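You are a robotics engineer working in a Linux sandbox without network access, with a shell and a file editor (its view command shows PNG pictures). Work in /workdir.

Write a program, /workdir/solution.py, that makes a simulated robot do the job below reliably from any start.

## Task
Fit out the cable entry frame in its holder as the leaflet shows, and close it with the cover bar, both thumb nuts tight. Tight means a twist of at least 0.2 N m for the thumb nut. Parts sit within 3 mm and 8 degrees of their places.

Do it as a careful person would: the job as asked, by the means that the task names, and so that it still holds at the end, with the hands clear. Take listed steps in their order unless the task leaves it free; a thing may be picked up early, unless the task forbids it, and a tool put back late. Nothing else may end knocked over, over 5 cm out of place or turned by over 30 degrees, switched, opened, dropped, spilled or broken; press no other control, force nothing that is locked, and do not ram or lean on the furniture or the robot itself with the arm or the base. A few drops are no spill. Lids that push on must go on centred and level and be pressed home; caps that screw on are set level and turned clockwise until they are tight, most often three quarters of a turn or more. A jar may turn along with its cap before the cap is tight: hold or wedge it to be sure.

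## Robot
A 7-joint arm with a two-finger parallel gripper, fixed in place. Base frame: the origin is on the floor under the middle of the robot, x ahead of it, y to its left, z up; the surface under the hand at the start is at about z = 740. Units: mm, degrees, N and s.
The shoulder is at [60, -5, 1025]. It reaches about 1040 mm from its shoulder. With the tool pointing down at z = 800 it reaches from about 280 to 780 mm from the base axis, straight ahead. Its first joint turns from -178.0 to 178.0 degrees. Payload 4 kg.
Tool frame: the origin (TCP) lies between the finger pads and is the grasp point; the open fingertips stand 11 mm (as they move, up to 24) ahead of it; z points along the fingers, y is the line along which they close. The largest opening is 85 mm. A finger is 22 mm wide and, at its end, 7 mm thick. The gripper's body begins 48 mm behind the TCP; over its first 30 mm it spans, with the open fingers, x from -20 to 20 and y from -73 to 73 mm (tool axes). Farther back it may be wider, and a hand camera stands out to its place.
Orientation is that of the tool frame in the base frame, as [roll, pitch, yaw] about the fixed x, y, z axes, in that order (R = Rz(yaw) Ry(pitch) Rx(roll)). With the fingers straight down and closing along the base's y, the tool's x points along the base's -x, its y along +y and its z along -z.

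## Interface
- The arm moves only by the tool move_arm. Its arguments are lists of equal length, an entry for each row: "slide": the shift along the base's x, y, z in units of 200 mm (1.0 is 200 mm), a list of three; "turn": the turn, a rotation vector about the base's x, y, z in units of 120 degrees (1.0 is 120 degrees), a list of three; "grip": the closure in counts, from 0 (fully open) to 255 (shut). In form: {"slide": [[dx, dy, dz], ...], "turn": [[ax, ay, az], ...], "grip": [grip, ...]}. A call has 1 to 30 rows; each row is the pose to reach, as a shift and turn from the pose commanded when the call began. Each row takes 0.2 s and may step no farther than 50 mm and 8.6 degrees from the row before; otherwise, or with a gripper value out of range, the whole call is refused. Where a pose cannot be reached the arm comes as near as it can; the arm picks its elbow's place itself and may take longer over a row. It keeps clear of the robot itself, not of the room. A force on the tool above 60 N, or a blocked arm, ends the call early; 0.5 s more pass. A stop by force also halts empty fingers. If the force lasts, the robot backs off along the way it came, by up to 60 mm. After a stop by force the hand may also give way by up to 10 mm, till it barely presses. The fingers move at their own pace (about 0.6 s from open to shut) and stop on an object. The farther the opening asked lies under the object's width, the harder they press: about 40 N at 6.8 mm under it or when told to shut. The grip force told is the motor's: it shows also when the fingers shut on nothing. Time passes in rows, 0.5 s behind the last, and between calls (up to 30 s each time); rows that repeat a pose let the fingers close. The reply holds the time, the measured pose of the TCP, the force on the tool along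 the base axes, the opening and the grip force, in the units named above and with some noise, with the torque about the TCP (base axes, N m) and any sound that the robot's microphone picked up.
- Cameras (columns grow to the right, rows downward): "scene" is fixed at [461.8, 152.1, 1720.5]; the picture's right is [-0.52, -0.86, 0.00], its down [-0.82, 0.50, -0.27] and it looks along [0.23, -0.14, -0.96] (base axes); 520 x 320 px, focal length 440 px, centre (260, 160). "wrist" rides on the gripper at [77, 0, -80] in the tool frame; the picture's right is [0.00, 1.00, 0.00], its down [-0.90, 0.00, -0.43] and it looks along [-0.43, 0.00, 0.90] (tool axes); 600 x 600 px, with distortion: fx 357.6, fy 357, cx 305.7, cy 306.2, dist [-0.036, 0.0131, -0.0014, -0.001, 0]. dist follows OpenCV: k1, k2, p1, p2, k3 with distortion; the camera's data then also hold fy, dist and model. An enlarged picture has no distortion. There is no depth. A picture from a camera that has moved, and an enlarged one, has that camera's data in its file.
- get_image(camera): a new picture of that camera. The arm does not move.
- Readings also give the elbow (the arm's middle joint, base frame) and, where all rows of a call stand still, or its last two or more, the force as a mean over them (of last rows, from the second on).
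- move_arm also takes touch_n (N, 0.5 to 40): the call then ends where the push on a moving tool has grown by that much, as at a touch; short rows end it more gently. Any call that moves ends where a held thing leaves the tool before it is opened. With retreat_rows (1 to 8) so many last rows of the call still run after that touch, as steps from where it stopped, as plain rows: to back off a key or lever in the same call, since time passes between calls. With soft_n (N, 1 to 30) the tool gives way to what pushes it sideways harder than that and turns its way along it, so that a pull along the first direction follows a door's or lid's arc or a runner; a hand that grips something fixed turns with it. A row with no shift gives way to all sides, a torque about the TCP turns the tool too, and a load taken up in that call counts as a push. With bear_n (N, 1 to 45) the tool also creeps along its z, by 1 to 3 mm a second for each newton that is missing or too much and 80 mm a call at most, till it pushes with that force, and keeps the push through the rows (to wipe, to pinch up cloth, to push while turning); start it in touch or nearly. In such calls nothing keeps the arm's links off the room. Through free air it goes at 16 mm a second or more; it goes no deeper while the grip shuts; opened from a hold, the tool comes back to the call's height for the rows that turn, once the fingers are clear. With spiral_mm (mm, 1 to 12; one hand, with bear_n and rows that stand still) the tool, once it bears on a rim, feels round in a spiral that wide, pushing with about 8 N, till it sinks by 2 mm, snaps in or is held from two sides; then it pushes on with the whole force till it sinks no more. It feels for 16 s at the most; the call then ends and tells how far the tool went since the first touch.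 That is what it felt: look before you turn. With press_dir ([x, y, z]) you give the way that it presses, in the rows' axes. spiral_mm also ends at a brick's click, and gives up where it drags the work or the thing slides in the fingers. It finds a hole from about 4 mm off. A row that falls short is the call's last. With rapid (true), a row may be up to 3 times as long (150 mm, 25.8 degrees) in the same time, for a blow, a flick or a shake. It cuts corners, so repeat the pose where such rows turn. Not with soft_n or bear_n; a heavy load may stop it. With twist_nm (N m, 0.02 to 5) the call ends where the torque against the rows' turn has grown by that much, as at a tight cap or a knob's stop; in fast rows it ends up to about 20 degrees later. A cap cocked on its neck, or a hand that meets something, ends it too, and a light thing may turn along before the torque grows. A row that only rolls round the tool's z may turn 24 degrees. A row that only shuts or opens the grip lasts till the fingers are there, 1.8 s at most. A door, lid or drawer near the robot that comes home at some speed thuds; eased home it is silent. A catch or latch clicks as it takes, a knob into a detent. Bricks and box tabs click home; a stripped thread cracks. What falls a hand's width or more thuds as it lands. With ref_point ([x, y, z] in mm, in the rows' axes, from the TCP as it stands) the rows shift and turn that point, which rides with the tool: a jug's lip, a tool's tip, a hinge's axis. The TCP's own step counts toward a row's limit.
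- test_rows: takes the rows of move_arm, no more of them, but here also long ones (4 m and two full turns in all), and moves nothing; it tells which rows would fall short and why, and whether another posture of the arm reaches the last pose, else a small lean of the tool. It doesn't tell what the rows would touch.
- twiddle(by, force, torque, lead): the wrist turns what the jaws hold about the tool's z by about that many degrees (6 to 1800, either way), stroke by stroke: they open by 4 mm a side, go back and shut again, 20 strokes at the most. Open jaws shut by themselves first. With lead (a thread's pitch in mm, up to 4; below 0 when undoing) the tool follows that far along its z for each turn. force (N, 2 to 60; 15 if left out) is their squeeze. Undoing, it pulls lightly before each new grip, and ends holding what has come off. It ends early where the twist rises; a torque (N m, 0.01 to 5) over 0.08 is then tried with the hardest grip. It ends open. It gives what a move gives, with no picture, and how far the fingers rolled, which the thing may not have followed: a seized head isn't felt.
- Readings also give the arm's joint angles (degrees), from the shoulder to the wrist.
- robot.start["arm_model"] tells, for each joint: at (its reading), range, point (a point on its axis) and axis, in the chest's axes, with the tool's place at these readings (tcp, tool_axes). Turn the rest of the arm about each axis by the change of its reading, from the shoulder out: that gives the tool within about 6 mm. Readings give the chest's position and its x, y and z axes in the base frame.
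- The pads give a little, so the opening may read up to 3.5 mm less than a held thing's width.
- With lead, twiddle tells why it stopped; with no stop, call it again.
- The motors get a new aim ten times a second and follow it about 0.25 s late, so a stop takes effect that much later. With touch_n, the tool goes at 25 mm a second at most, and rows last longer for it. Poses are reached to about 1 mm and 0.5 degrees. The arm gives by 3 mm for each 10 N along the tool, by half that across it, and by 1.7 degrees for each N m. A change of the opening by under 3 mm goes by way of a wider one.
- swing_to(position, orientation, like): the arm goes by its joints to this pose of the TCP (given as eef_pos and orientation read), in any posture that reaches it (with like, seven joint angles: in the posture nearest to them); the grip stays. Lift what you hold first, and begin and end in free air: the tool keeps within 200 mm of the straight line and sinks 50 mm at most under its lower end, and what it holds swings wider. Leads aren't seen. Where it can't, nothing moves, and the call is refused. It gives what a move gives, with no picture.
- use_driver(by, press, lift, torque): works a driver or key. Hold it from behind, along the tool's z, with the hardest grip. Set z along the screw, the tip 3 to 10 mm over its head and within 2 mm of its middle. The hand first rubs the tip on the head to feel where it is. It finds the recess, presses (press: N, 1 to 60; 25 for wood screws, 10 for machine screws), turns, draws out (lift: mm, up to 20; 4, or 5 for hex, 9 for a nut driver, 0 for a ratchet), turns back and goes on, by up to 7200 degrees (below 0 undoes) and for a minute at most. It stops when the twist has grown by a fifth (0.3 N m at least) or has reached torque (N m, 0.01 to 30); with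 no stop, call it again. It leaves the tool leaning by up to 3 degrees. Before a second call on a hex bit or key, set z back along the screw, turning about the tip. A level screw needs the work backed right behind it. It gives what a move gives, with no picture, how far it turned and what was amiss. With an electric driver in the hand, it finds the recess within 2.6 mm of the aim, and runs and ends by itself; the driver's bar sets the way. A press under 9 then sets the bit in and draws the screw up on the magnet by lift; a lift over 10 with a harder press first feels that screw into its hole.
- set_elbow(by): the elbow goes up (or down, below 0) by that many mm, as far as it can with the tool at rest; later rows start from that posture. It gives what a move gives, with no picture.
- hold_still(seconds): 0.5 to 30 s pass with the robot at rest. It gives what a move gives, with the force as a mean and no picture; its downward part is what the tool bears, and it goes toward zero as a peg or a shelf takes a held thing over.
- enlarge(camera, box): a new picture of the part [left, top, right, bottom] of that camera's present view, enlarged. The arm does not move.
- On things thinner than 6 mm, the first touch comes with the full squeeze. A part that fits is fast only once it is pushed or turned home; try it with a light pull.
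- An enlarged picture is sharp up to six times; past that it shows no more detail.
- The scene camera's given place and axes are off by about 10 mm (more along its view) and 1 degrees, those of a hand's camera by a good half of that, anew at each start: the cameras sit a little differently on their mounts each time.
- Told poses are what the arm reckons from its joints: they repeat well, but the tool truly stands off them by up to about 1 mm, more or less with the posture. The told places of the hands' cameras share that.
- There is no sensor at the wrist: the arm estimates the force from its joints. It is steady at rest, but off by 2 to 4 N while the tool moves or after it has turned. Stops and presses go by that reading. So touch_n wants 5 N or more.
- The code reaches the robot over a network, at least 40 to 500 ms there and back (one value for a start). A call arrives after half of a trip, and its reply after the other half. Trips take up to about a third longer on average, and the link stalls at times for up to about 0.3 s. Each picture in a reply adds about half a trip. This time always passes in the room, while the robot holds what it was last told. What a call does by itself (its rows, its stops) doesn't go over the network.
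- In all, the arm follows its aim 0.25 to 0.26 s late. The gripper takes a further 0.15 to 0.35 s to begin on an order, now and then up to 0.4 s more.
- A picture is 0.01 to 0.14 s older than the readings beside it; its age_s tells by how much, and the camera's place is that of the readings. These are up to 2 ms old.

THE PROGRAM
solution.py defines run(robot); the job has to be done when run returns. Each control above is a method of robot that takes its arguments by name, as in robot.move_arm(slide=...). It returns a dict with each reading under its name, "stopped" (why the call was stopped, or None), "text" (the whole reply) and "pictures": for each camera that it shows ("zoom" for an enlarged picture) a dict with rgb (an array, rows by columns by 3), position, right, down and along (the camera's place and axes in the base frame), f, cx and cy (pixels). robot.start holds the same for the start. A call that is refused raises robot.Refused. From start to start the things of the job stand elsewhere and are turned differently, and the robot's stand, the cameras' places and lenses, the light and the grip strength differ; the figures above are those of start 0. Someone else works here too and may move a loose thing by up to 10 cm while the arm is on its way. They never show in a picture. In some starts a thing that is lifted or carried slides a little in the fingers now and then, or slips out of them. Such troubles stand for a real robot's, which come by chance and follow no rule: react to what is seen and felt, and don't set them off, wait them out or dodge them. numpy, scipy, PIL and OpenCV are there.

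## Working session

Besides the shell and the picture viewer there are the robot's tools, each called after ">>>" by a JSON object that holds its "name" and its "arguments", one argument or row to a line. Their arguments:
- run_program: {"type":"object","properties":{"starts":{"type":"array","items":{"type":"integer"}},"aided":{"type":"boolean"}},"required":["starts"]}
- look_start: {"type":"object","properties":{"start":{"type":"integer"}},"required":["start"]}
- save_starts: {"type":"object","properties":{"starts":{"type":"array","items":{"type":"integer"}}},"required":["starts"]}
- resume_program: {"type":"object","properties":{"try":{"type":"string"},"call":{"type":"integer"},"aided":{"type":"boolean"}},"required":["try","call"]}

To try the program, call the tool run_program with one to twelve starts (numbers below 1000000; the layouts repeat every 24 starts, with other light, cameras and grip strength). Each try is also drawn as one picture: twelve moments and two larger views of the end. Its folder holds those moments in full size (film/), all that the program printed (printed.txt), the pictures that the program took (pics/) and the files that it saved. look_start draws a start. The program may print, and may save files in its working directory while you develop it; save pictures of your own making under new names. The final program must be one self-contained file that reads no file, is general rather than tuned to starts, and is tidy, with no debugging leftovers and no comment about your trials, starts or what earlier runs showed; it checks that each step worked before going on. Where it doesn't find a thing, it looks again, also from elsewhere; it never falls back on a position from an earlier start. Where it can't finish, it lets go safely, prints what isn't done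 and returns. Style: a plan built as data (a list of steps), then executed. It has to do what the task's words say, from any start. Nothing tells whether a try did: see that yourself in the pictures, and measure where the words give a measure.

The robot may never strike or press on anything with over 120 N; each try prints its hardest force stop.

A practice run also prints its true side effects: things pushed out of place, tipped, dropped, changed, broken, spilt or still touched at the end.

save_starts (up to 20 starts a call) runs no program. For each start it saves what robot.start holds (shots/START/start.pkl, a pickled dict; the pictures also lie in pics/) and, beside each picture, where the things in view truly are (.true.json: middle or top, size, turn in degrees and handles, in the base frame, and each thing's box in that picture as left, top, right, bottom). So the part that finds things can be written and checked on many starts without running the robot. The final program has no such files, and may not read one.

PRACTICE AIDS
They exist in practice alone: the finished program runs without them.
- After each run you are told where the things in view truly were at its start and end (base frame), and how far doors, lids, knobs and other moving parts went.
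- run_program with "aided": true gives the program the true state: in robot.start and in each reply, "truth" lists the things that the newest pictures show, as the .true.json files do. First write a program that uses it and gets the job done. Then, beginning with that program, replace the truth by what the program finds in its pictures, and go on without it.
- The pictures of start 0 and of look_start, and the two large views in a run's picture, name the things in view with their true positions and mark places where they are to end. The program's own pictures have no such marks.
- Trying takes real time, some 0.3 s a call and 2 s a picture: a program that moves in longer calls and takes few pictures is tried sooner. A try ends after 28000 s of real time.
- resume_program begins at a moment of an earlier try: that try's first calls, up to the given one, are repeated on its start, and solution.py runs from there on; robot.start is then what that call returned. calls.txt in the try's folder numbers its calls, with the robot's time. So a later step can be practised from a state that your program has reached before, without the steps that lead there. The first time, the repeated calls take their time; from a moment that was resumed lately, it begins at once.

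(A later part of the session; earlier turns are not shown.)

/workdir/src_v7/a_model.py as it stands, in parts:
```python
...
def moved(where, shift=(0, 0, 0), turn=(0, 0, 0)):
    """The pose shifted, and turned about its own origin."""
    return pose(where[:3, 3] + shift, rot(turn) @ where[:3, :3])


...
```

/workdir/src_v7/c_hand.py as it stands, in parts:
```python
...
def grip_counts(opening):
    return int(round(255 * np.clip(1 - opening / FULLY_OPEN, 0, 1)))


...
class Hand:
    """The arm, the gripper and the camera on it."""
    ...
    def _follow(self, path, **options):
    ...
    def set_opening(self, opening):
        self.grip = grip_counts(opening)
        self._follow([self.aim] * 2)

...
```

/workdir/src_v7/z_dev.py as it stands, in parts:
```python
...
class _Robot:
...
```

>>> {"name": "run_program", "arguments": {
  "starts": [7200,7216,9601,9603,9605,9607,9609,9611,9612,9615,9619,9621],
  "aided": false
}}

```text
start 7200: the program ran to its end; ended at 844 s after 239 calls; force stops 0; side effects: none; picture: runs/039_start7200/film.png
truly, at the start (base frame, mm): large grey grommet middle [526.0, 192.0, 761.0], turned -128.0 degrees; large blue grommet middle [507.0, -55.0, 761.0], turned -56.0 degrees; small green grommet middle [671.0, 231.0, 750.0], turned -65.0 degrees; small red grommet middle [590.0, -186.0, 750.0], turned -72.0 degrees; cover bar middle [761.0, 258.0, 761.0], turned -61.0 degrees; thumb nut middle [754.0, -101.0, 755.0], turned -106.0 degrees; thumb nut middle [739.0, -155.0, 755.0], turned -106.0 degrees
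truly, at the end (base frame, mm): large grey grommet middle [690.0, 88.0, 785.0], turned -90.0 degrees; large blue grommet middle [690.0, 18.0, 785.0], turned -90.0 degrees; small green grommet middle [690.0, 54.0, 774.0], turned -90.0 degrees; small red grommet middle [690.0, 54.0, 795.0], turned -90.0 degrees; cover bar middle [690.0, 50.0, 811.0], turned -90.0 degrees; thumb nut middle [690.0, -16.0, 824.0], turned -142.0 degrees; thumb nut middle [690.0, 116.0, 824.0], turned -136.0 degrees; entry frame middle [690.0, 50.0, 790.0], turned -90.0 degrees; nut board middle [746.0, -128.0, 748.0], turned -106.0 degrees
The frame is fitted out and closed, and both thumb nuts are tight.

start 7216: the program ran to its end; ended at 809 s after 242 calls; force stops 0; side effects: none; picture: runs/039_start7216/film.png
truly, at the start (base frame, mm): large grey grommet middle [708.0, 201.0, 761.0], turned -94.0 degrees; large blue grommet middle [598.0, 6.0, 761.0], turned -69.0 degrees; small green grommet middle [644.0, 337.0, 750.0], turned -67.0 degrees; small red grommet middle [609.0, -189.0, 750.0], turned -130.0 degrees; cover bar middle [832.0, 207.0, 761.0], turned -127.0 degrees; thumb nut middle [733.0, -120.0, 755.0], turned -119.0 degrees; thumb nut middle [706.0, -169.0, 755.0], turned -119.0 degrees; entry frame middle [690.0, 50.0, 790.0], turned -90.0 degrees
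truly, at the end (base frame, mm): large grey grommet middle [690.0, 88.0, 785.0], turned -90.0 degrees; large blue grommet middle [690.0, 19.0, 785.0], turned -90.0 degrees; small green grommet middle [690.0, 54.0, 774.0], turned -90.0 degrees; small red grommet middle [690.0, 54.0, 795.0], turned -91.0 degrees; cover bar middle [690.0, 50.0, 811.0], turned -90.0 degrees; thumb nut middle [690.0, 116.0, 824.0], turned -143.0 degrees; thumb nut middle [690.0, -16.0, 824.0], turned -139.0 degrees; entry frame middle [690.0, 50.0, 790.0], turned -90.0 degrees; nut board middle [720.0, -144.0, 748.0], turned -119.0 degrees
The frame is fitted out and closed, and both thumb nuts are tight.

start 9601: the program ran to its end; ended at 917 s after 276 calls; force stops 0; side effects: none; picture: runs/039_start9601/film.png
truly, at the start (base frame, mm): large grey grommet middle [542.0, 95.0, 761.0], turned -118.0 degrees; large blue grommet middle [554.0, -4.0, 761.0], turned -61.0 degrees; small green grommet middle [698.0, 198.0, 750.0], turned -85.0 degrees; small red grommet middle [592.0, -212.0, 750.0], turned -77.0 degrees; cover bar middle [835.0, 280.0, 761.0], turned -60.0 degrees; thumb nut middle [749.0, -135.0, 755.0], turned -97.0 degrees; thumb nut middle [742.0, -191.0, 755.0], turned -97.0 degrees; nut board middle [745.0, -163.0, 748.0], turned -97.0 degrees
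truly, at the end (base frame, mm): large grey grommet middle [689.0, 89.0, 785.0], turned -90.0 degrees; large blue grommet middle [690.0, 19.0, 785.0], turned -90.0 degrees; small green grommet middle [690.0, 54.0, 774.0], turned -89.0 degrees; small red grommet middle [690.0, 54.0, 795.0], turned -90.0 degrees; cover bar middle [690.0, 50.0, 811.0], turned -90.0 degrees; thumb nut middle [690.0, 116.0, 824.0], turned -119.0 degrees; thumb nut middle [690.0, -16.0, 824.0], turned -129.0 degrees; entry frame middle [690.0, 50.0, 790.0], turned -90.0 degrees
fit the red grommet: the small red grommet is not in the fingers
fit the cover bar: the cover bar needs another grasp
The frame is fitted out and closed, and both thumb nuts are tight.

start 9603: the program ran to its end; ended at 856 s after 251 calls; force stops 0; side effects: none; picture: runs/039_start9603/film.png
truly, at the start (base frame, mm): large grey grommet middle [595.0, 123.0, 761.0], turned -100.0 degrees; large blue grommet middle [555.0, -16.0, 761.0], turned -95.0 degrees; small green grommet middle [558.0, 302.0, 750.0], turned -103.0 degrees; small red grommet middle [616.0, -195.0, 750.0], turned -89.0 degrees; cover bar middle [782.0, 281.0, 761.0], turned -74.0 degrees; thumb nut middle [699.0, -152.0, 755.0], turned -66.0 degrees; thumb nut middle [722.0, -203.0, 755.0], turned -66.0 degrees
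truly, at the end (base frame, mm): large grey grommet middle [690.0, 89.0, 785.0], turned -90.0 degrees; large blue grommet middle [690.0, 19.0, 785.0], turned -90.0 degrees; small green grommet middle [690.0, 54.0, 774.0], turned -90.0 degrees; small red grommet middle [690.0, 54.0, 795.0], turned -90.0 degrees; cover bar middle [690.0, 50.0, 811.0], turned -90.0 degrees; thumb nut middle [690.0, 116.0, 824.0], turned -100.0 degrees; thumb nut middle [690.0, -16.0, 824.0], turned -100.0 degrees; entry frame middle [690.0, 50.0, 790.0], turned -90.0 degrees
fit the green grommet: the small green grommet is not where it was seen, or the hand can't get there
The frame is fitted out and closed, and both thumb nuts are tight.

start 9605: the program ran to its end; ended at 800 s after 238 calls; force stops 0; side effects: none; picture: runs/039_start9605/film.png
truly, at the start (base frame, mm): large grey grommet middle [590.0, 188.0, 761.0], turned -85.0 degrees; large blue grommet middle [563.0, 15.0, 761.0], turned -111.0 degrees; small green grommet middle [659.0, 247.0, 750.0], turned -96.0 degrees; small red grommet middle [556.0, -192.0, 750.0], turned -91.0 degrees; cover bar middle [748.0, 278.0, 761.0], turned -116.0 degrees; thumb nut middle [743.0, -131.0, 755.0], turned -116.0 degrees; thumb nut middle [718.0, -181.0, 755.0], turned -116.0 degrees; entry frame middle [690.0, 50.0, 790.0], turned -90.0 degrees
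truly, at the end (base frame, mm): large grey grommet middle [690.0, 89.0, 785.0], turned -91.0 degrees; large blue grommet middle [690.0, 19.0, 785.0], turned -90.0 degrees; small green grommet middle [690.0, 54.0, 774.0], turned -90.0 degrees; small red grommet middle [690.0, 54.0, 795.0], turned -90.0 degrees; cover bar middle [690.0, 50.0, 811.0], turned -90.0 degrees; thumb nut middle [690.0, -16.0, 824.0], turned -140.0 degrees; thumb nut middle [690.0, 116.0, 824.0], turned -142.0 degrees; entry frame middle [690.0, 50.0, 790.0], turned -90.0 degrees
The frame is fitted out and closed, and both thumb nuts are tight.

start 9607: the program ran to its end; ended at 839 s after 248 calls; force stops 0; side effects: none; picture: runs/039_start9607/film.png
truly, at the start (base frame, mm): large grey grommet middle [535.0, 134.0, 761.0], turned -127.0 degrees; large blue grommet middle [541.0, -90.0, 761.0], turned -101.0 degrees; small green grommet middle [627.0, 343.0, 750.0], turned -97.0 degrees; small red grommet middle [617.0, -145.0, 750.0], turned -121.0 degrees; cover bar middle [730.0, 243.0, 761.0], turned -101.0 degrees; thumb nut middle [753.0, -100.0, 755.0], turned -79.0 degrees; thumb nut middle [763.0, -155.0, 755.0], turned -79.0 degrees; entry frame middle [690.0, 50.0, 790.0], turned -90.0 degrees; nut board middle [758.0, -127.0, 748.0], turned -79.0 degrees; bar rest middle [730.0, 243.0, 748.0], turned -101.0 degrees
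truly, at the end (base frame, mm): large grey grommet middle [690.0, 88.0, 785.0], turned -90.0 degrees; large blue grommet middle [690.0, 19.0, 785.0], turned -90.0 degrees; small green grommet middle [690.0, 53.0, 774.0], turned -90.0 degrees; small red grommet middle [690.0, 53.0, 795.0], turned -90.0 degrees; cover bar middle [690.0, 49.0, 811.0], turned -90.0 degrees; thumb nut middle [690.0, -17.0, 824.0], turned -105.0 degrees; thumb nut middle [690.0, 115.0, 824.0], turned -117.0 degrees; entry frame middle [690.0, 49.0, 790.0], turned -90.0 degrees; bar rest middle [730.0, 243.0, 748.0], turned -101.0 degrees
fit the red grommet: the small red grommet is not in the fingers
The frame is fitted out and closed, and both thumb nuts are tight.

start 9609: the program ran to its end; ended at 1006 s after 289 calls; force stops 0; side effects: none; picture: runs/039_start9609/film.png
truly, at the start (base frame, mm): large grey grommet middle [612.0, 134.0, 761.0], turned -124.0 degrees; large blue grommet middle [587.0, -59.0, 761.0], turned -94.0 degrees; small green grommet middle [623.0, 306.0, 750.0], turned -118.0 degrees; small red grommet middle [583.0, -155.0, 750.0], turned -102.0 degrees; cover bar middle [731.0, 237.0, 761.0], turned -71.0 degrees; thumb nut middle [756.0, -115.0, 755.0], turned -96.0 degrees; thumb nut middle [751.0, -171.0, 755.0], turned -96.0 degrees; entry frame middle [690.0, 50.0, 790.0], turned -90.0 degrees; nut board middle [754.0, -143.0, 748.0], turned -96.0 degrees
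truly, at the end (base frame, mm): large grey grommet middle [690.0, 89.0, 785.0], turned -90.0 degrees; large blue grommet middle [690.0, 19.0, 785.0], turned -90.0 degrees; small green grommet middle [690.0, 54.0, 774.0], turned -90.0 degrees; small red grommet middle [690.0, 54.0, 795.0], turned -90.0 degrees; cover bar middle [690.0, 50.0, 811.0], turned -90.0 degrees; thumb nut middle [690.0, 116.0, 824.0], turned -111.0 degrees; thumb nut middle [690.0, -16.0, 824.0], turned -127.0 degrees; entry frame middle [690.0, 50.0, 790.0], turned -90.0 degrees; bar rest middle [731.0, 237.0, 748.0], turned -71.0 degrees
The frame is fitted out and closed, and both thumb nuts are tight.

start 9611: the program ran to its end; ended at 855 s after 251 calls; force stops 0; side effects: none; picture: runs/039_start9611/film.png
truly, at the start (base frame, mm): large grey grommet middle [559.0, 162.0, 761.0], turned -124.0 degrees; large blue grommet middle [580.0, -32.0, 761.0], turned -127.0 degrees; small green grommet middle [622.0, 274.0, 750.0], turned -107.0 degrees; small red grommet middle [553.0, -206.0, 750.0], turned -71.0 degrees; cover bar middle [764.0, 194.0, 761.0], turned -73.0 degrees; thumb nut middle [789.0, -8.0, 755.0], turned -88.0 degrees; thumb nut middle [791.0, -64.0, 755.0], turned -88.0 degrees; entry frame middle [690.0, 50.0, 790.0], turned -90.0 degrees
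truly, at the end (base frame, mm): large grey grommet middle [690.0, 88.0, 785.0], turned -90.0 degrees; large blue grommet middle [690.0, 18.0, 785.0], turned -90.0 degrees; small green grommet middle [690.0, 53.0, 774.0], turned -90.0 degrees; small red grommet middle [690.0, 53.0, 795.0], turned -90.0 degrees; cover bar middle [690.0, 49.0, 811.0], turned -90.0 degrees; thumb nut middle [690.0, 116.0, 824.0], turned -145.0 degrees; thumb nut middle [690.0, -16.0, 824.0], turned -115.0 degrees; entry frame middle [690.0, 50.0, 790.0], turned -90.0 degrees; nut board middle [790.0, -36.0, 748.0], turned -88.0 degrees; bar rest middle [764.0, 194.0, 748.0], turned -73.0 degrees
fit the red grommet: the small red grommet is not in the fingers
The frame is fitted out and closed, and both thumb nuts are tight.

start 9612: the program ran to its end; ended at 955 s after 283 calls; force stops 0; side effects: none; picture: runs/039_start9612/film.png
truly, at the start (base frame, mm): large grey grommet middle [615.0, 172.0, 761.0], turned -83.0 degrees; large blue grommet middle [573.0, -70.0, 761.0], turned -86.0 degrees; small green grommet middle [594.0, 242.0, 750.0], turned -82.0 degrees; small red grommet middle [639.0, -104.0, 750.0], turned -101.0 degrees; cover bar middle [823.0, 150.0, 761.0], turned -91.0 degrees; thumb nut middle [699.0, -133.0, 755.0], turned -85.0 degrees; thumb nut middle [704.0, -189.0, 755.0], turned -85.0 degrees; entry frame middle [690.0, 50.0, 790.0], turned -90.0 degrees
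truly, at the end (base frame, mm): large grey grommet middle [690.0, 89.0, 785.0], turned -90.0 degrees; large blue grommet middle [690.0, 19.0, 785.0], turned -90.0 degrees; small green grommet middle [690.0, 54.0, 774.0], turned -90.0 degrees; small red grommet middle [690.0, 54.0, 795.0], turned -90.0 degrees; cover bar middle [690.0, 50.0, 811.0], turned -90.0 degrees; thumb nut middle [690.0, 116.0, 824.0], turned -110.0 degrees; thumb nut middle [690.0, -16.0, 824.0], turned -113.0 degrees; entry frame middle [690.0, 50.0, 790.0], turned -90.0 degrees; nut board middle [702.0, -161.0, 748.0], turned -85.0 degrees
The frame is fitted out and closed, and both thumb nuts are tight.

start 9615: the program ran to its end; ended at 865 s after 232 calls; force stops 0; side effects: none; picture: runs/039_start9615/film.png
truly, at the start (base frame, mm): large grey grommet middle [594.0, 209.0, 761.0], turned -85.0 degrees; large blue grommet middle [646.0, -140.0, 761.0], turned -84.0 degrees; small green grommet middle [552.0, 322.0, 750.0], turned -105.0 degrees; small red grommet middle [556.0, -198.0, 750.0], turned -68.0 degrees; cover bar middle [751.0, 218.0, 761.0], turned -62.0 degrees; thumb nut middle [717.0, -174.0, 755.0], turned -53.0 degrees; thumb nut middle [751.0, -219.0, 755.0], turned -53.0 degrees
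truly, at the end (base frame, mm): large grey grommet middle [689.0, 89.0, 785.0], turned -90.0 degrees; large blue grommet middle [690.0, 19.0, 785.0], turned -90.0 degrees; small green grommet middle [690.0, 54.0, 774.0], turned -90.0 degrees; small red grommet middle [690.0, 54.0, 795.0], turned -89.0 degrees; cover bar middle [690.0, 50.0, 811.0], turned -90.0 degrees; thumb nut middle [690.0, 116.0, 824.0], turned -78.0 degrees; thumb nut middle [690.0, -16.0, 824.0], turned -97.0 degrees; entry frame middle [690.0, 50.0, 790.0], turned -90.0 degrees; bar rest middle [751.0, 218.0, 748.0], turned -62.0 degrees
The frame is fitted out and closed, and both thumb nuts are tight.

start 9619: the program ran to its end; ended at 888 s after 235 calls; force stops 0; side effects: none; picture: runs/039_start9619/film.png
truly, at the start (base frame, mm): large grey grommet middle [582.0, 155.0, 761.0], turned -80.0 degrees; large blue grommet middle [616.0, -119.0, 761.0], turned -90.0 degrees; small green grommet middle [573.0, 238.0, 750.0], turned -72.0 degrees; small red grommet middle [531.0, -104.0, 750.0], turned -57.0 degrees; cover bar middle [799.0, 301.0, 761.0], turned -85.0 degrees; thumb nut middle [746.0, -168.0, 755.0], turned -99.0 degrees; thumb nut middle [737.0, -224.0, 755.0], turned -99.0 degrees
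truly, at the end (base frame, mm): large grey grommet middle [690.0, 89.0, 785.0], turned -90.0 degrees; large blue grommet middle [690.0, 19.0, 785.0], turned -90.0 degrees; small green grommet middle [690.0, 54.0, 774.0], turned -90.0 degrees; small red grommet middle [690.0, 54.0, 795.0], turned -90.0 degrees; cover bar middle [690.0, 49.0, 811.0], turned -90.0 degrees; thumb nut middle [690.0, 116.0, 824.0], turned -126.0 degrees; thumb nut middle [690.0, -16.0, 824.0], turned -131.0 degrees; entry frame middle [690.0, 50.0, 790.0], turned -90.0 degrees
The frame is fitted out and closed, and both thumb nuts are tight.

start 9621: the program ran to its end; ended at 900 s after 257 calls; force stops 0; side effects: none; picture: runs/039_start9621/film.png
truly, at the start (base frame, mm): large grey grommet middle [529.0, 145.0, 761.0], turned -62.0 degrees; large blue grommet middle [522.0, -74.0, 761.0], turned -66.0 degrees; small green grommet middle [657.0, 337.0, 750.0], turned -59.0 degrees; small red grommet middle [664.0, -173.0, 750.0], turned -92.0 degrees; cover bar middle [763.0, 234.0, 761.0], turned -94.0 degrees; thumb nut middle [759.0, -110.0, 755.0], turned -114.0 degrees; thumb nut middle [736.0, -161.0, 755.0], turned -114.0 degrees; nut board middle [747.0, -136.0, 748.0], turned -114.0 degrees; entry frame middle [690.0, 50.0, 790.0], turned -90.0 degrees
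truly, at the end (base frame, mm): large grey grommet middle [689.0, 89.0, 785.0], turned -90.0 degrees; large blue grommet middle [690.0, 19.0, 785.0], turned -90.0 degrees; small green grommet middle [690.0, 54.0, 774.0], turned -89.0 degrees; small red grommet middle [690.0, 54.0, 795.0], turned -90.0 degrees; cover bar middle [690.0, 50.0, 811.0], turned -90.0 degrees; thumb nut middle [690.0, -16.0, 824.0], turned -144.0 degrees; thumb nut middle [690.0, 116.0, 824.0], turned -138.0 degrees; entry frame middle [690.0, 50.0, 790.0], turned -90.0 degrees; nut board middle [747.0, -136.0, 748.0], turned -114.0 degrees
The frame is fitted out and closed, and both thumb nuts are tight.
```

```bash
cd /workdir && ls && ls runs | tail -20 && cmp solution.py runs/039_start9621/solution.py && echo same && wc -l solution.py && cat runs/039_start9609/printed.txt | head -80
```

```text
base.py
dev
dy.py
lg.sh
mk.sh
mont.py
pics
pp.py
rep.py
rep2.py
runs
shots
solution.py
solution_v4_final.py
src
src_v1
src_v2
src_v3
src_v4
src_v5
src_v6
src_v7
start0
sub.py
survey.py
tw.py
tz.py
038_start7208
038_start7210
038_start7214
038_start7216
038_start7218
038_start7220
038_start7222
038_start7223
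039_start7200
039_start7216
039_start9601
039_start9603
039_start9605
039_start9607
039_start9609
039_start9611
039_start9612
039_start9615
039_start9619
039_start9621
same
1389 solution.py
The frame is fitted out and closed, and both thumb nuts are tight.
```

```bash
cd /workdir && cat runs/039_start9609/calls.txt | cut -c1-200 | tail -130; ls runs/039_start9609; cat dev/wr.py | head -40; cat mk.sh
```

```text
160 382.2 s move_arm
161 385.5 s move_arm
162 385.8 s enlarge
163 387.6 s move_arm
164 387.9 s enlarge
165 391.7 s move_arm
166 395.4 s move_arm
167 458.4 s twiddle
168 464.2 s move_arm
169 527.1 s twiddle
170 532.9 s move_arm
171 564.8 s twiddle
172 570.0 s move_arm
173 571.5 s move_arm
174 573.3 s move_arm
175 574.9 s move_arm
176 576.4 s move_arm
177 578.0 s move_arm
178 579.6 s move_arm
179 581.2 s move_arm
180 582.8 s move_arm
181 584.5 s move_arm
182 585.9 s move_arm
183 589.2 s move_arm
184 589.7 s enlarge
185 596.0 s move_arm
186 596.3 s enlarge
187 596.8 s enlarge
188 604.8 s move_arm
189 606.6 s move_arm
190 606.9 s enlarge
191 612.6 s move_arm
192 617.2 s move_arm
193 618.8 s move_arm
194 620.5 s move_arm
195 622.5 s move_arm
196 622.7 s enlarge
197 626.5 s move_arm
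198 626.7 s enlarge
199 630.6 s move_arm
200 630.8 s enlarge
201 631.7 s enlarge
202 633.4 s move_arm
203 636.1 s move_arm
204 636.3 s enlarge
205 638.5 s move_arm
206 640.4 s move_arm
207 641.8 s move_arm
208 644.7 s move_arm
209 645.0 s enlarge
210 646.7 s move_arm
211 647.0 s enlarge
212 650.4 s move_arm
213 654.1 s move_arm
214 717.8 s twiddle
215 723.5 s move_arm
216 786.6 s twiddle
217 792.4 s move_arm
218 793.8 s set_elbow
219 825.0 s twiddle
220 829.5 s move_arm
221 831.1 s move_arm
222 836.7 s move_arm
223 838.2 s move_arm
224 840.6 s move_arm
225 842.1 s move_arm
226 844.3 s move_arm
227 845.9 s move_arm
228 847.6 s move_arm
229 849.2 s move_arm
230 853.9 s move_arm
231 855.3 s move_arm
232 857.6 s move_arm
233 859.2 s move_arm
234 863.5 s move_arm
235 865.1 s move_arm
236 867.7 s move_arm
237 869.4 s move_arm
238 873.8 s move_arm
239 875.1 s move_arm
240 877.7 s move_arm
241 879.4 s move_arm
242 884.6 s move_arm
243 886.2 s move_arm
244 888.7 s move_arm
245 890.3 s move_arm
246 894.6 s move_arm
247 896.0 s move_arm
248 898.6 s move_arm
249 900.1 s move_arm
250 905.7 s move_arm
251 907.2 s move_arm
252 909.6 s move_arm
253 911.1 s move_arm
254 917.5 s move_arm
255 919.0 s move_arm
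256 921.6 s move_arm
257 923.2 s move_arm
258 927.9 s move_arm
259 929.5 s move_arm
260 932.0 s move_arm
261 933.6 s move_arm
262 938.4 s move_arm
263 939.9 s move_arm
264 942.5 s move_arm
265 944.0 s move_arm
266 949.2 s move_arm
267 950.7 s move_arm
268 953.3 s move_arm
269 954.8 s move_arm
270 959.2 s move_arm
271 960.8 s move_arm
272 963.3 s move_arm
273 964.9 s move_arm
274 969.6 s move_arm
275 971.0 s move_arm
276 973.5 s move_arm
277 975.1 s move_arm
278 980.3 s move_arm
279 982.0 s move_arm
280 984.6 s move_arm
281 986.3 s move_arm
282 989.4 s move_arm
283 991.3 s move_arm
284 993.2 s move_arm
285 995.0 s move_arm
286 996.4 s move_arm
287 999.3 s move_arm
288 999.6 s enlarge
289 1005.5 s move_arm
calls.txt
film
film.png
pics
printed.txt
solution.py


def run(robot):
    r = _Robot(robot); hand = Hand(r); hand.grip = grip_counts(hand.opening)
    hand.set_opening(0)
    hand._follow([moved(hand.aim, turn=-part * Z) for part in range(3, 49, 3)], twist_nm=.25)
    print(repr(hand.reading['stopped'])); print(hand.reading['text'].split('\n')[-2:])
#!/bin/bash
cd /workdir; if [ "$1" = final ]; then cat src/[a-e]_*.py > solution.py; else cat src/[a-e]_*.py src/z_dev.py $1 > solution.py; fi; python3 -c "import solution" && wc -l solution.py; rm -rf __pycache__
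```

```bash
cd /workdir && grep -n "twist_nm\|def \|TIGHT" solution.py | sed -n 1,200p
```

```text
26:def rot(vector):
30:def rotvec(axes):
34:def pose(at=(0, 0, 0), axes=np.eye(3)):
40:def apply(where, points):
44:def moved(where, shift=(0, 0, 0), turn=(0, 0, 0)):
49:def unit(vector):
53:def angle(a, b):
57:def turn_onto(a, b):
61:def bearing(vector):
65:def wrapped(degrees, about=0.0, period=360.0):
69:def span(extent, step):
74:def lattice(xs, ys, zs):
83:    def __init__(self, spacing):
89:    def _add(self, points, tangents, weight):
94:    def line(self, start, end, weight=1.0):
100:    def loop(self, corners, weight=1.0):
104:    def rectangle(self, xs, ys, z, weight=1.0):
107:    def ring(self, centre, radius, plane=(X, Y), weight=1.0):
114:    def solid(self, xs, ys, zs):
117:    def block(self, xs, ys, zs):
124:    def drum(self, x, radius, zs):
128:    def hulls(self):
133:    def hides(self, points, eye, slack=0.12):
149:    def outline(self, eye):
161:    def distance(self, points):
166:def clearance(points, things):
176:def frame_shape():
196:def with_holder(shape):
206:def grommet_shape(size, holes=()):
226:def bar_shape():
234:def nut_shape():
245:def fingertip(opening):
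250:def pads_shape(opening):
260:def gripper_shape(opening):
287:    def radius(self):
291:    def rests(self):
296:    def headings(self, rest):
318:    def __init__(self, data, tool, mount, opening):
326:    def project(self, points, camera=None):
330:    def at_height(self, pixel, z):
334:    def scale(self, point):
338:    def contains(self, pixels, margin=0):
341:    def look_up(self, layer, points):
350:    def shows(self, points, blockers):
356:    def outline(self, shape, where, blockers):
367:    def faintest(self):
371:    def edges_near(self, pixels, normals, reach):
388:    def edge_field(self, blur):
396:def colour_masks(picture, white, table):
433:    def misses(self, where, camera=None):
439:def solve(misses, weights, values, spread, tolerance, rounds=4):
450:def refine(picture, shape, guess, blockers, spread, axes=np.eye(3), reach=2.0):
452:    def place(values):
475:def match(picture, shape, guesses, shifts, step, blockers, spread, axes=np.eye(3), keep=3,
503:    def __init__(self, picture, part, mask, frame, fitted):
508:    def plausibility(self, where):
524:    def likeness(self, fit):
527:    def merit(self, fit):
530:    def near(self, guesses, extent, step, rises, tilt, keep):
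537:    def level_fits(self, point):
544:    def tilted_fit(self, where):
548:    def leaning_fits(self, point):
558:    def locate(self, point, hints, least=FAIR):
565:        def rank(fit):
573:def find_pads(picture, opening):
583:def calibrate(mount, pad_fits, frame_fits):
588:    def unpack(values):
591:    def misses(values):
606:    def __init__(self, picture, table_z, white, known):
617:    def _depth(self, mask):
620:    def _wider_than(self, mask, width):
627:    def silhouette(self, things, margin=2):
634:    def blobs(self, colour, size, known=()):
648:    def value_at(self, layer, points, height=0):
651:    def overlap(self, points, loose):
674:def attitude(heading, pitch=0.0, roll=0.0):
679:def angles(axes):
686:def easy_heading(point):
691:def stretch(tool):
695:def drawn_in(tool):
701:def at_level(tool, z):
705:def grip_counts(opening):
709:def hand_points(opening):
717:def camera_pose(data):
725:    def __init__(self, robot):
732:    def tool(self):
737:    def opening(self):
741:    def elbow_up(self):
744:    def _follow(self, path, **options):
755:    def move(self, target, opening=None, pace=40, **options):
770:    def go(self, target, opening=None, pace=40):
774:    def feel(self, target, force=8):
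779:    def set_opening(self, opening):
783:    def raise_elbow(self):
788:    def go_aloft(self, target):
799:    def look(self, centre=None, radius=None):
814:    def spin(self, degrees, torque, lead):
820:    def wring(self, torque, opening):
823:        self._follow([moved(self.aim, turn=-turn * Z) for turn in range(3, 49, 3)], twist_nm=torque)
843:    def hover(self):
846:    def at_hand(self, tool):
852:def squared(part, held, askew):
861:def facing(part, held):
869:def righting(part, held):
880:def goes_in(part, held):
886:def awkwardness(part, held):
894:def approaches(part, where, dislike):
914:def swept_points(width):
920:def choose_grasp(part, where, start, table_z, crowding, dislike):
952:TIGHT, THREAD_LEAD = 0.2, 1.0
960:    def __init__(self, robot):
972:    def assembly(self):
975:    def go_over(self, x, y):
978:    def surveys(self):
985:    def face(self, point, turn, pitch):
991:    def search(self, part, point, radius):
996:    def find_frame(self, _):
1015:    def measure_frame(self, fit, pads):
1034:    def inspect(self, part, point, hints=(), least=FAIR):
1038:    def sightings(self, part):
1050:    def find(self, part):
1058:    def measure_held(self, part):
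1077:    def frame_from_here(self, part):
1084:    def look_at_seat(self, place):
1098:    def height_in_guides(self, place, where):
1107:    def crowding(self, points, part):
1113:    def dislike(self, axes):
1123:    def holding(self):
1126:    def check_hold(self, part):
1130:    def rise(self):
1138:    def carry(self, part, tool):
1150:    def release(self):
1156:    def hover_over(self, part, where):
1173:    def pick(self, part, where):
1190:    def free_spot(self, part):
1198:    def set_down(self, part):
1217:    def let_go(self, place):
1226:    def line_up(self, place, nudge):
1244:    def put_in(self, place):
1265:    def around(self, place, height, depth):
1269:    def reach_for(self, place, height, depth):
1275:    def press_home(self, place, height):
1283:    def insert(self, place):
1304:    def tighten(self, place):
1311:            rolled, stopped = hand.spin(min(900, 360 * height / THREAD_LEAD), 1.25 * TIGHT, THREAD_LEAD)
1316:            met += hand.wring(margin * TIGHT, NUT.size[1] + FINGER_ROOM)
1324:    def carry_out(self, step):
1351:    def seat(self):
1380:def run(robot):
```

```bash
cd /workdir && sed -n 740,830p solution.py; sed -n 1262,1389p solution.py
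```

```text
    @property
    def elbow_up(self):
        return abs(self.reading["joint angles"][2]) < 20

    def _follow(self, path, **options):
        reply = self.reading = self.robot.move_arm(
            slide=[((row[:3, 3] - self.aim[:3, 3]) / 200).tolist() for row in path],
            turn=[(rotvec(row[:3, :3] @ self.aim[:3, :3].T) / 120).tolist() for row in path],
            grip=[self.grip] * len(path), **options)
        end, tool = path[-1], self.tool
        shift, turn = tool[:3, 3] - end[:3, 3], rotvec(tool[:3, :3] @ end[:3, :3].T)
        arrived = not reply["stopped"] and "out of reach" not in reply["text"] and norm(shift) < 10
        self.aim = moved(end, 0.25 * shift, 0.25 * turn) if arrived else tool
        return arrived

    def move(self, target, opening=None, pace=40, **options):
        """Goes straight there at so many mm a row. Tells whether nothing stopped it."""
        if opening is not None:
            self.grip = grip_counts(opening)
        start, end = self.aim[:3, 3], target[:3, 3]
        first, last = angles(self.aim), angles(target)
        first[0] = wrapped(first[0], easy_heading(start) + self.reading["joint angles"][6])
        slight = abs(wrapped(last[0] - first[0])) < 20
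        last[0] = wrapped(last[0], first[0] if slight else easy_heading(end))
        rows = 1 + int(max(norm(end - start) / pace, np.abs(last - first).sum() / 8))
        path = [drawn_in(pose(start + share * (end - start), attitude(*first + share * (last - first))))
                for share in np.arange(1, rows + 1) / rows]
        legs = (path[i:i + 28] for i in range(0, rows, 28))
        return all(self._follow(leg + leg[-1:] * 2, **options) for leg in legs)

    def go(self, target, opening=None, pace=40):
        if not self.move(target, opening, pace):
            raise Setback("the arm was stopped on its way")

    def feel(self, target, force=8):
        """Goes slowly towards the target until it touches something. Gives the way that is left."""
        self.move(target, pace=3, touch_n=force)
        return norm(self.tool[:3, 3] - target[:3, 3])

    def set_opening(self, opening):
        self.grip = grip_counts(opening)
        self._follow([self.aim] * 2)

    def raise_elbow(self):
        """Undoes the sideways drift of the elbow that comes with turning the hand."""
        if not self.elbow_up:
            self.reading = self.robot.set_elbow(by=100)

    def go_aloft(self, target):
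        """Goes to a pose in free air and ends there with the elbow up."""
        arrived = self.move(target, FULLY_OPEN)
        self.raise_elbow()
        if not (arrived and self.elbow_up):
            orientation = Rotation.from_matrix(target[:3, :3]).as_euler("xyz", degrees=True)
            self.reading = self.robot.swing_to(position=target[:3, 3].tolist(), orientation=orientation.tolist(),
                                               like=[float(bearing(target[:3, 3])), 20, 0, 70, 0, 75, 0])
            self.aim = self.tool
            self.go(target)

    def look(self, centre=None, radius=None):
        """A picture of all that the camera sees, or an enlarged one of a ball in the room."""
        size = np.array(self.lens["rgb"].shape[1::-1])
        corner, sides = np.zeros(2), size
        if centre is not None:
            local = apply(inv(self.tool @ self.mount), centre)
            scale = self.lens["f"] / max(local[2], 30)
            sides = np.full(2, int(np.clip(2 * radius * scale, size.max() / 6, size.min())))
            middle = local[:2] * scale + (self.lens["cx"], self.lens["cy"])
            corner = np.clip(middle - sides / 2, 0, size - sides).astype(int)
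        box = [int(value) for value in (*corner, *(corner + sides))]
        data = self.robot.enlarge(camera="wrist", box=box)["pictures"]["zoom"]
        axes = camera_pose(data)[:3, :3] @ self.told_mount[:3, :3].T
        return Picture(data, pose(self.tool[:3, 3], axes), self.mount, self.opening)

    def spin(self, degrees, torque, lead):
        """Spins what is between the fingers clockwise. Gives how far, and whether it came to a stop."""
        self.reading = self.robot.twiddle(by=degrees, torque=torque, lead=lead)
        self.aim = self.tool
        return self.reading["fingers rolled"], bool(self.reading["stopped"])

    def wring(self, torque, opening):
        """Makes one slow clockwise stroke with the hardest grip, then opens. Tells whether it met this twist."""
        self.set_opening(0)
        self._follow([moved(self.aim, turn=-turn * Z) for turn in range(3, 49, 3)], twist_nm=torque)
        met = "torque" in (self.reading["stopped"] or "")
        self.set_opening(opening)
        return met


# ---------------------------------------------------------------- grasps

            hand.move(start, pace=5)
        raise Setback(f"the {part.name} doesn't go in")

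    def around(self, place, height, depth):
        """The tool's pose with the fingers so deep around a part that stands so high in its guides."""
        return self.frame @ place.seat @ pose((height - depth + fingertip(place.part.size[1])) * Z, DOWN)

    def reach_for(self, place, height, depth):
        hand, tool = self.hand, self.around(place, height, depth)
        hand.go(at_level(tool, self.table_z + TRAVEL), place.part.size[1] + FINGER_ROOM)
        if hand.feel(tool, force=10) > 3:
            raise Setback(f"the fingers met something on their way to the {place.part.name}")

    def press_home(self, place, height):
        self.reach_for(place, height, place.part.grip_depth)
        self.hand.set_opening(0)
        self.hand.feel(moved(self.hand.aim, -(height + 5) * Z), force=20)
        self.release()

    # ---- steps

    def insert(self, place):
        """Sees to it that the part is in. Gives how far over its seat it stands."""
        part = place.part
        self.fitted.pop(place, None)
        where = self.look_at_seat(place) if place in self.begun else None
        if self.height_in_guides(place, where) is None:
            if where is None:
                where = self.find(part)
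            if self.height_in_guides(place, where) is None:  # pulling it out would lift the frame
                self.pick(part, where)
                self.put_in(place)
            where = self.look_at_seat(place)
        height = self.height_in_guides(place, where)
        if height is not None and height > part.proud:
            self.press_home(place, height)
            height = self.height_in_guides(place, self.look_at_seat(place))
        if height is None or height > part.proud + 1:
            raise Setback(f"the {part.name} is not in its seat")
        self.fitted[place] = (part.shape, moved(self.frame @ place.seat, height * part.round * Z))
        return height

    def tighten(self, place):
        """Spins the nut down to the bar, then turns it until two strokes have met more than the twist asked."""
        hand, height = self.hand, self.insert(place)
        self.reach_for(place, height, NUT_GRIP)
        stopped = False
        while height > (1.2 if stopped else 0.3):
            hand.raise_elbow()
            rolled, stopped = hand.spin(min(900, 360 * height / THREAD_LEAD), 1.25 * TIGHT, THREAD_LEAD)
            height -= THREAD_LEAD * max(rolled, 90) / 360
            hand.go(self.around(place, height, NUT_GRIP))
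        met = 0
        for margin in TWIST_MARGINS:
            met += hand.wring(margin * TIGHT, NUT.size[1] + FINGER_ROOM)
            hand.go(self.around(place, height, NUT_GRIP))
            if met == 2:
                break
        self.rise()
        if self.insert(place) > 2.5 or met < 2:
            raise Setback("the thumb nut is not tight on the bar")

    def carry_out(self, step):
        """Tries the step until it has worked. Tells whether it has."""
        troubles = (Setback, self.hand.robot.Refused, ArithmeticError, np.linalg.LinAlgError)
        self.failed_grasps.clear()
        for _ in range(step.attempts):
            try:
                step.action(self, step.place)
                return True
            except troubles as trouble:
                print(f"{step.name}: {trouble}")
            for _ in range(3):
                with suppress(*troubles):
                    self.let_go(step.place)
                    break
        return False


# ---------------------------------------------------------------- the plan

@dataclass(frozen=True)
class Place:
    """Where a part belongs: how far along the frame, and the height of its foot."""
    part: Part
    x: float
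    foot: float

    @property
    def seat(self):
        return pose((self.x, 0, self.foot + self.part.size[2] / 2))


@dataclass(frozen=True)
class Step:
    name: str
    action: Callable
    place: Place = None
    attempts: int = 12
    needed: bool = True  # by the steps that follow


FIRST_NUT, SECOND_NUT = (Place(NUT, side * STUD_X, RIM + BAR_HEIGHT) for side in SIDES)
PLAN = [
    Step("find the frame", Job.find_frame, attempts=3),
    Step("fit the grey grommet", Job.insert, Place(GREY, -39.2, FLOOR)),
    Step("fit the green grommet", Job.insert, Place(GREEN, -4.05, FLOOR)),
    Step("fit the red grommet", Job.insert, Place(RED, -4.05, FLOOR + GREEN.size[2])),
    Step("fit the blue grommet", Job.insert, Place(BLUE, 31.1, FLOOR)),
    Step("fit the cover bar", Job.insert, Place(BAR, 0, RIM)),
    Step("put on the first thumb nut", Job.insert, FIRST_NUT),
    Step("tighten the first thumb nut", Job.tighten, FIRST_NUT, attempts=3, needed=False),
    Step("put on the second thumb nut", Job.insert, SECOND_NUT),
    Step("tighten the second thumb nut", Job.tighten, SECOND_NUT, attempts=3, needed=False),
    Step("take the hand clear", Job.let_go, attempts=2),
]


def run(robot):
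    job, undone = Job(robot), []
    for step in PLAN:
        blocked = step.place and any(earlier.needed for earlier in undone)
        if blocked or not job.carry_out(step):
            undone.append(step)
    if undone:
        print("Not done:", "; ".join(step.name for step in undone))
    else:
        print("The frame is fitted out and closed, and both thumb nuts are tight.")
```

```bash
cd /workdir && cat > dev/wr.py <<'EOF'


def run(robot):
    r = _Robot(robot); hand = Hand(r); hand.grip = grip_counts(hand.opening)
    print('free', robot.hold_still(seconds=1)['torque'])
    hand.set_opening(0)
    base = robot.hold_still(seconds=1)['torque']; print('shut', base)
    for i in range(20):
        hand._follow([moved(hand.aim, turn=-0.5 * Z)] * 2)
        t = robot.hold_still(seconds=1)
        print(i, t['torque'], t['orientation'])
        if abs(t['torque'][2]) > 0.24:
            break
    hand.set_opening(40)
EOF
./mk.sh dev/wr.py
```

```text
1500 solution.py
```

>>> {"name": "resume_program", "arguments": {
  "try": "039_start9609",
  "call": 181
}}

```text
start 9609: the program ran to its end; ended at 628 s after 30 calls; force stops 0; side effects: none; picture: runs/040_start9609/film.png
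truly, at the start (base frame, mm): large grey grommet middle [612.0, 134.0, 761.0], turned -124.0 degrees; large blue grommet middle [587.0, -59.0, 761.0], turned -94.0 degrees; small green grommet middle [623.0, 306.0, 750.0], turned -118.0 degrees; small red grommet middle [583.0, -155.0, 750.0], turned -102.0 degrees; cover bar middle [731.0, 237.0, 761.0], turned -71.0 degrees; thumb nut middle [756.0, -115.0, 755.0], turned -96.0 degrees; thumb nut middle [751.0, -171.0, 755.0], turned -96.0 degrees; entry frame middle [690.0, 50.0, 790.0], turned -90.0 degrees; nut board middle [754.0, -143.0, 748.0], turned -96.0 degrees
truly, at the end (base frame, mm): large grey grommet middle [690.0, 89.0, 785.0], turned -90.0 degrees; cover bar middle [690.0, 49.0, 811.0], turned -90.0 degrees; thumb nut middle [690.0, 116.0, 824.0], turned -110.0 degrees; thumb nut middle [751.0, -171.0, 755.0], turned -96.0 degrees; entry frame middle [690.0, 50.0, 790.0], turned -90.0 degrees; bar rest middle [731.0, 237.0, 748.0], turned -71.0 degrees; leaflet middle [967.0, 84.0, 873.0], turned -106.0 degrees; nut board middle [754.0, -143.0, 748.0], turned -96.0 degrees
free [0.15, -0.31, 0.12]
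shut [0.15, -0.27, 0.09]
0 [0.17, -0.31, 0.07] [180.0, 0.0, 89.5]
1 [0.14, -0.18, 0.15] [180.0, 0.0, 89.0]
2 [0.11, -0.13, 0.15] [-180.0, 0.0, 88.5]
3 [0.15, -0.15, 0.17] [-180.0, 0.0, 88.0]
4 [0.11, -0.22, 0.16] [-180.0, 0.0, 87.5]
5 [0.14, -0.19, 0.18] [-180.0, 0.0, 87.0]
6 [0.04, -0.18, 0.2] [-180.0, 0.0, 86.5]
7 [0.06, -0.13, 0.22] [-180.0, 0.0, 86.0]
8 [0.12, -0.2, 0.21] [180.0, 0.0, 85.5]
9 [0.14, -0.13, 0.22] [-180.0, 0.0, 85.0]
10 [0.07, -0.12, 0.23] [180.0, 0.0, 84.5]
11 [-0.02, -0.04, 0.26] [180.0, 0.0, 84.0]
```

```bash
cd /workdir && cat > dev/wr.py <<'EOF'


def run(robot):
    r = _Robot(robot); hand = Hand(r); hand.grip = grip_counts(hand.opening)
    def nuts():
        g = robot.get_image(camera='wrist')
        t = g['truth']
        return t
    print(robot.start['time'], robot.start['orientation'])
    t = nuts()
    print(str(t)[:3000])
EOF
./mk.sh dev/wr.py
```

```text
1497 solution.py
```

>>> {"name": "resume_program", "arguments": {
  "try": "039_start9609",
  "call": 166,
  "aided": true
}}

```text
start 9609: the program ran to its end; ended at 398 s after 3 calls; force stops 0; side effects: none; picture: runs/041_start9609/film.png
truly, at the start (base frame, mm): large grey grommet middle [612.0, 134.0, 761.0], turned -124.0 degrees; large blue grommet middle [587.0, -59.0, 761.0], turned -94.0 degrees; small green grommet middle [623.0, 306.0, 750.0], turned -118.0 degrees; small red grommet middle [583.0, -155.0, 750.0], turned -102.0 degrees; cover bar middle [731.0, 237.0, 761.0], turned -71.0 degrees; thumb nut middle [756.0, -115.0, 755.0], turned -96.0 degrees; thumb nut middle [751.0, -171.0, 755.0], turned -96.0 degrees; entry frame middle [690.0, 50.0, 790.0], turned -90.0 degrees; nut board middle [754.0, -143.0, 748.0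], turned -96.0 degrees
truly, at the end (base frame, mm): cover bar middle [690.0, 50.0, 811.0], turned -90.0 degrees; thumb nut middle [690.0, 116.0, 830.0], turned -89.0 degrees; thumb nut middle [751.0, -171.0, 755.0], turned -96.0 degrees; entry frame middle [690.0, 50.0, 790.0], turned -90.0 degrees; bar rest middle [731.0, 237.0, 748.0], turned -71.0 degrees; leaflet middle [967.0, 84.0, 873.0], turned -106.0 degrees; nut board middle [754.0, -143.0, 748.0], turned -96.0 degrees
395.4 [-179.8, -0.1, 90.1]
[{'name': 'large grey grommet', 'centre': [690.0, 89.0, 785.0], 'size': [42.0, 20.0, 42.0], 'yaw': -90.0, 'tilt': 0, 'foot_top_z': [764.0, 806.0]}, {'name': 'large blue grommet', 'centre': [690.0, 19.0, 785.0], 'size': [42.0, 20.0, 42.0], 'yaw': -91.0, 'tilt': 0, 'foot_top_z': [764.0, 806.0]}, {'name': 'small green grommet', 'centre': [690.0, 54.0, 774.0], 'size': [21.0, 20.0, 21.0], 'yaw': -90.0, 'tilt': 0, 'foot_top_z': [764.0, 785.0]}, {'name': 'small red grommet', 'centre': [690.0, 54.0, 795.0], 'size': [21.0, 20.0, 21.0], 'yaw': -90.0, 'tilt': 0, 'foot_top_z': [785.0, 806.0]}, {'name': 'cover bar', 'centre': [690.0, 50.0, 811.0], 'size': [148.0, 20.0, 11.0], 'yaw': -90.0, 'tilt': 0, 'foot_top_z': [806.0, 817.0]}, {'name': 'thumb nut', 'centre': [690.0, 116.0, 830.0], 'size': [26.0, 26.0, 15.0], 'yaw': -89.0, 'tilt': 0, 'foot_top_z': [823.0, 838.0]}, {'name': 'thumb nut', 'centre': [751.0, -171.0, 755.0], 'size': [26.0, 26.0, 15.0], 'yaw': -96.0, 'tilt': 0, 'foot_top_z': [748.0, 763.0]}, {'name': 'entry frame', 'centre': [690.0, 50.0, 790.0], 'size': [148.0, 20.0, 84.0], 'yaw': -90.0, 'tilt': 0, 'foot_top_z': [748.0, 832.0]}, {'name': 'bar rest', 'centre': [731.0, 237.0, 748.0], 'size': [124.0, 48.0, 16.0], 'yaw': -71.0, 'tilt': 0, 'foot_top_z': [740.0, 756.0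]}, {'name': 'leaflet', 'centre': [967.0, 84.0, 873.0], 'size': [420.0, 193.0, 265.0], 'yaw': -106.0, 'tilt': 0, 'foot_top_z': [740.0, 1005.0]}, {'name': 'nut board', 'centre': [754.0, -143.0, 748.0], 'size': [104.0, 48.0, 17.0], 'yaw': -96.0, 'tilt': 0, 'foot_top_z': [740.0, 757.0]}]
```

```bash
cd /workdir && cat > dev/wr.py <<'EOF'


def run(robot):
    r = _Robot(robot); hand = Hand(r); hand.grip = grip_counts(hand.opening)
    def nuts():
        t = robot.get_image(camera='wrist')['truth']
        return [(n['yaw'], n['centre'][2]) for n in t if n['name'] == 'thumb nut']
    print(robot.start['eef_pos'], robot.start['orientation'], nuts())
    for turn in (2, 3, 4, 5, 6, 8, 10):
        hand.set_opening(0)
        w = hand.opening
        hand._follow([moved(hand.aim, turn=-k * Z) for k in range(1, turn + 1)])
        a = robot.hold_still(seconds=2)['torque'][2]
        hand.set_opening(36)
        b = robot.hold_still(seconds=2)['torque'][2]
        print(turn, 'width', w, 'held', a, 'open', b, 'load', round(a - b, 2), nuts())
EOF
./mk.sh dev/wr.py
```

```text
1502 solution.py
```

>>> {"name": "resume_program", "arguments": {
  "try": "039_start9609",
  "call": 180,
  "aided": true
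}}

```text
start 9609: the program ran to its end; ended at 661 s after 45 calls; force stops 0; side effects: none; picture: runs/042_start9609/film.png
truly, at the start (base frame, mm): large grey grommet middle [612.0, 134.0, 761.0], turned -124.0 degrees; large blue grommet middle [587.0, -59.0, 761.0], turned -94.0 degrees; small green grommet middle [623.0, 306.0, 750.0], turned -118.0 degrees; small red grommet middle [583.0, -155.0, 750.0], turned -102.0 degrees; cover bar middle [731.0, 237.0, 761.0], turned -71.0 degrees; thumb nut middle [756.0, -115.0, 755.0], turned -96.0 degrees; thumb nut middle [751.0, -171.0, 755.0], turned -96.0 degrees; entry frame middle [690.0, 50.0, 790.0], turned -90.0 degrees; nut board middle [754.0, -143.0, 748.0], turned -96.0 degrees
truly, at the end (base frame, mm): large grey grommet middle [690.0, 89.0, 785.0], turned -90.0 degrees; large blue grommet middle [690.0, 19.0, 785.0], turned -90.0 degrees; cover bar middle [690.0, 50.0, 811.0], turned -90.0 degrees; thumb nut middle [690.0, 116.0, 824.0], turned -113.0 degrees; thumb nut middle [751.0, -171.0, 755.0], turned -96.0 degrees; entry frame middle [690.0, 50.0, 790.0], turned -90.0 degrees; bar rest middle [731.0, 237.0, 748.0], turned -71.0 degrees; leaflet middle [967.0, 84.0, 873.0], turned -106.0 degrees; nut board middle [754.0, -143.0, 748.0], turned -96.0 degrees
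[689.9, 117.5, 844.2] [179.9, 0.0, 90.0] [(-110.0, 824.0), (-96.0, 755.0)]
2 width 25.6 held 0.14 open 0.13 load 0.01 [(-110.0, 824.0), (-96.0, 755.0)]
3 width 25.6 held 0.19 open 0.1 load 0.09 [(-111.0, 824.0), (-96.0, 755.0)]
4 width 25.3 held 0.23 open 0.17 load 0.06 [(-111.0, 824.0), (-96.0, 755.0)]
5 width 25.3 held 0.2 open 0.15 load 0.05 [(-112.0, 824.0), (-96.0, 755.0)]
6 width 25.6 held 0.22 open 0.02 load 0.2 [(-113.0, 824.0), (-96.0, 755.0)]
8 width 25.9 held 0.22 open 0.1 load 0.12 [(-113.0, 824.0), (-96.0, 755.0)]
10 width 25.9 held 0.15 open 0.02 load 0.13 [(-113.0, 824.0), (-96.0, 755.0)]
```

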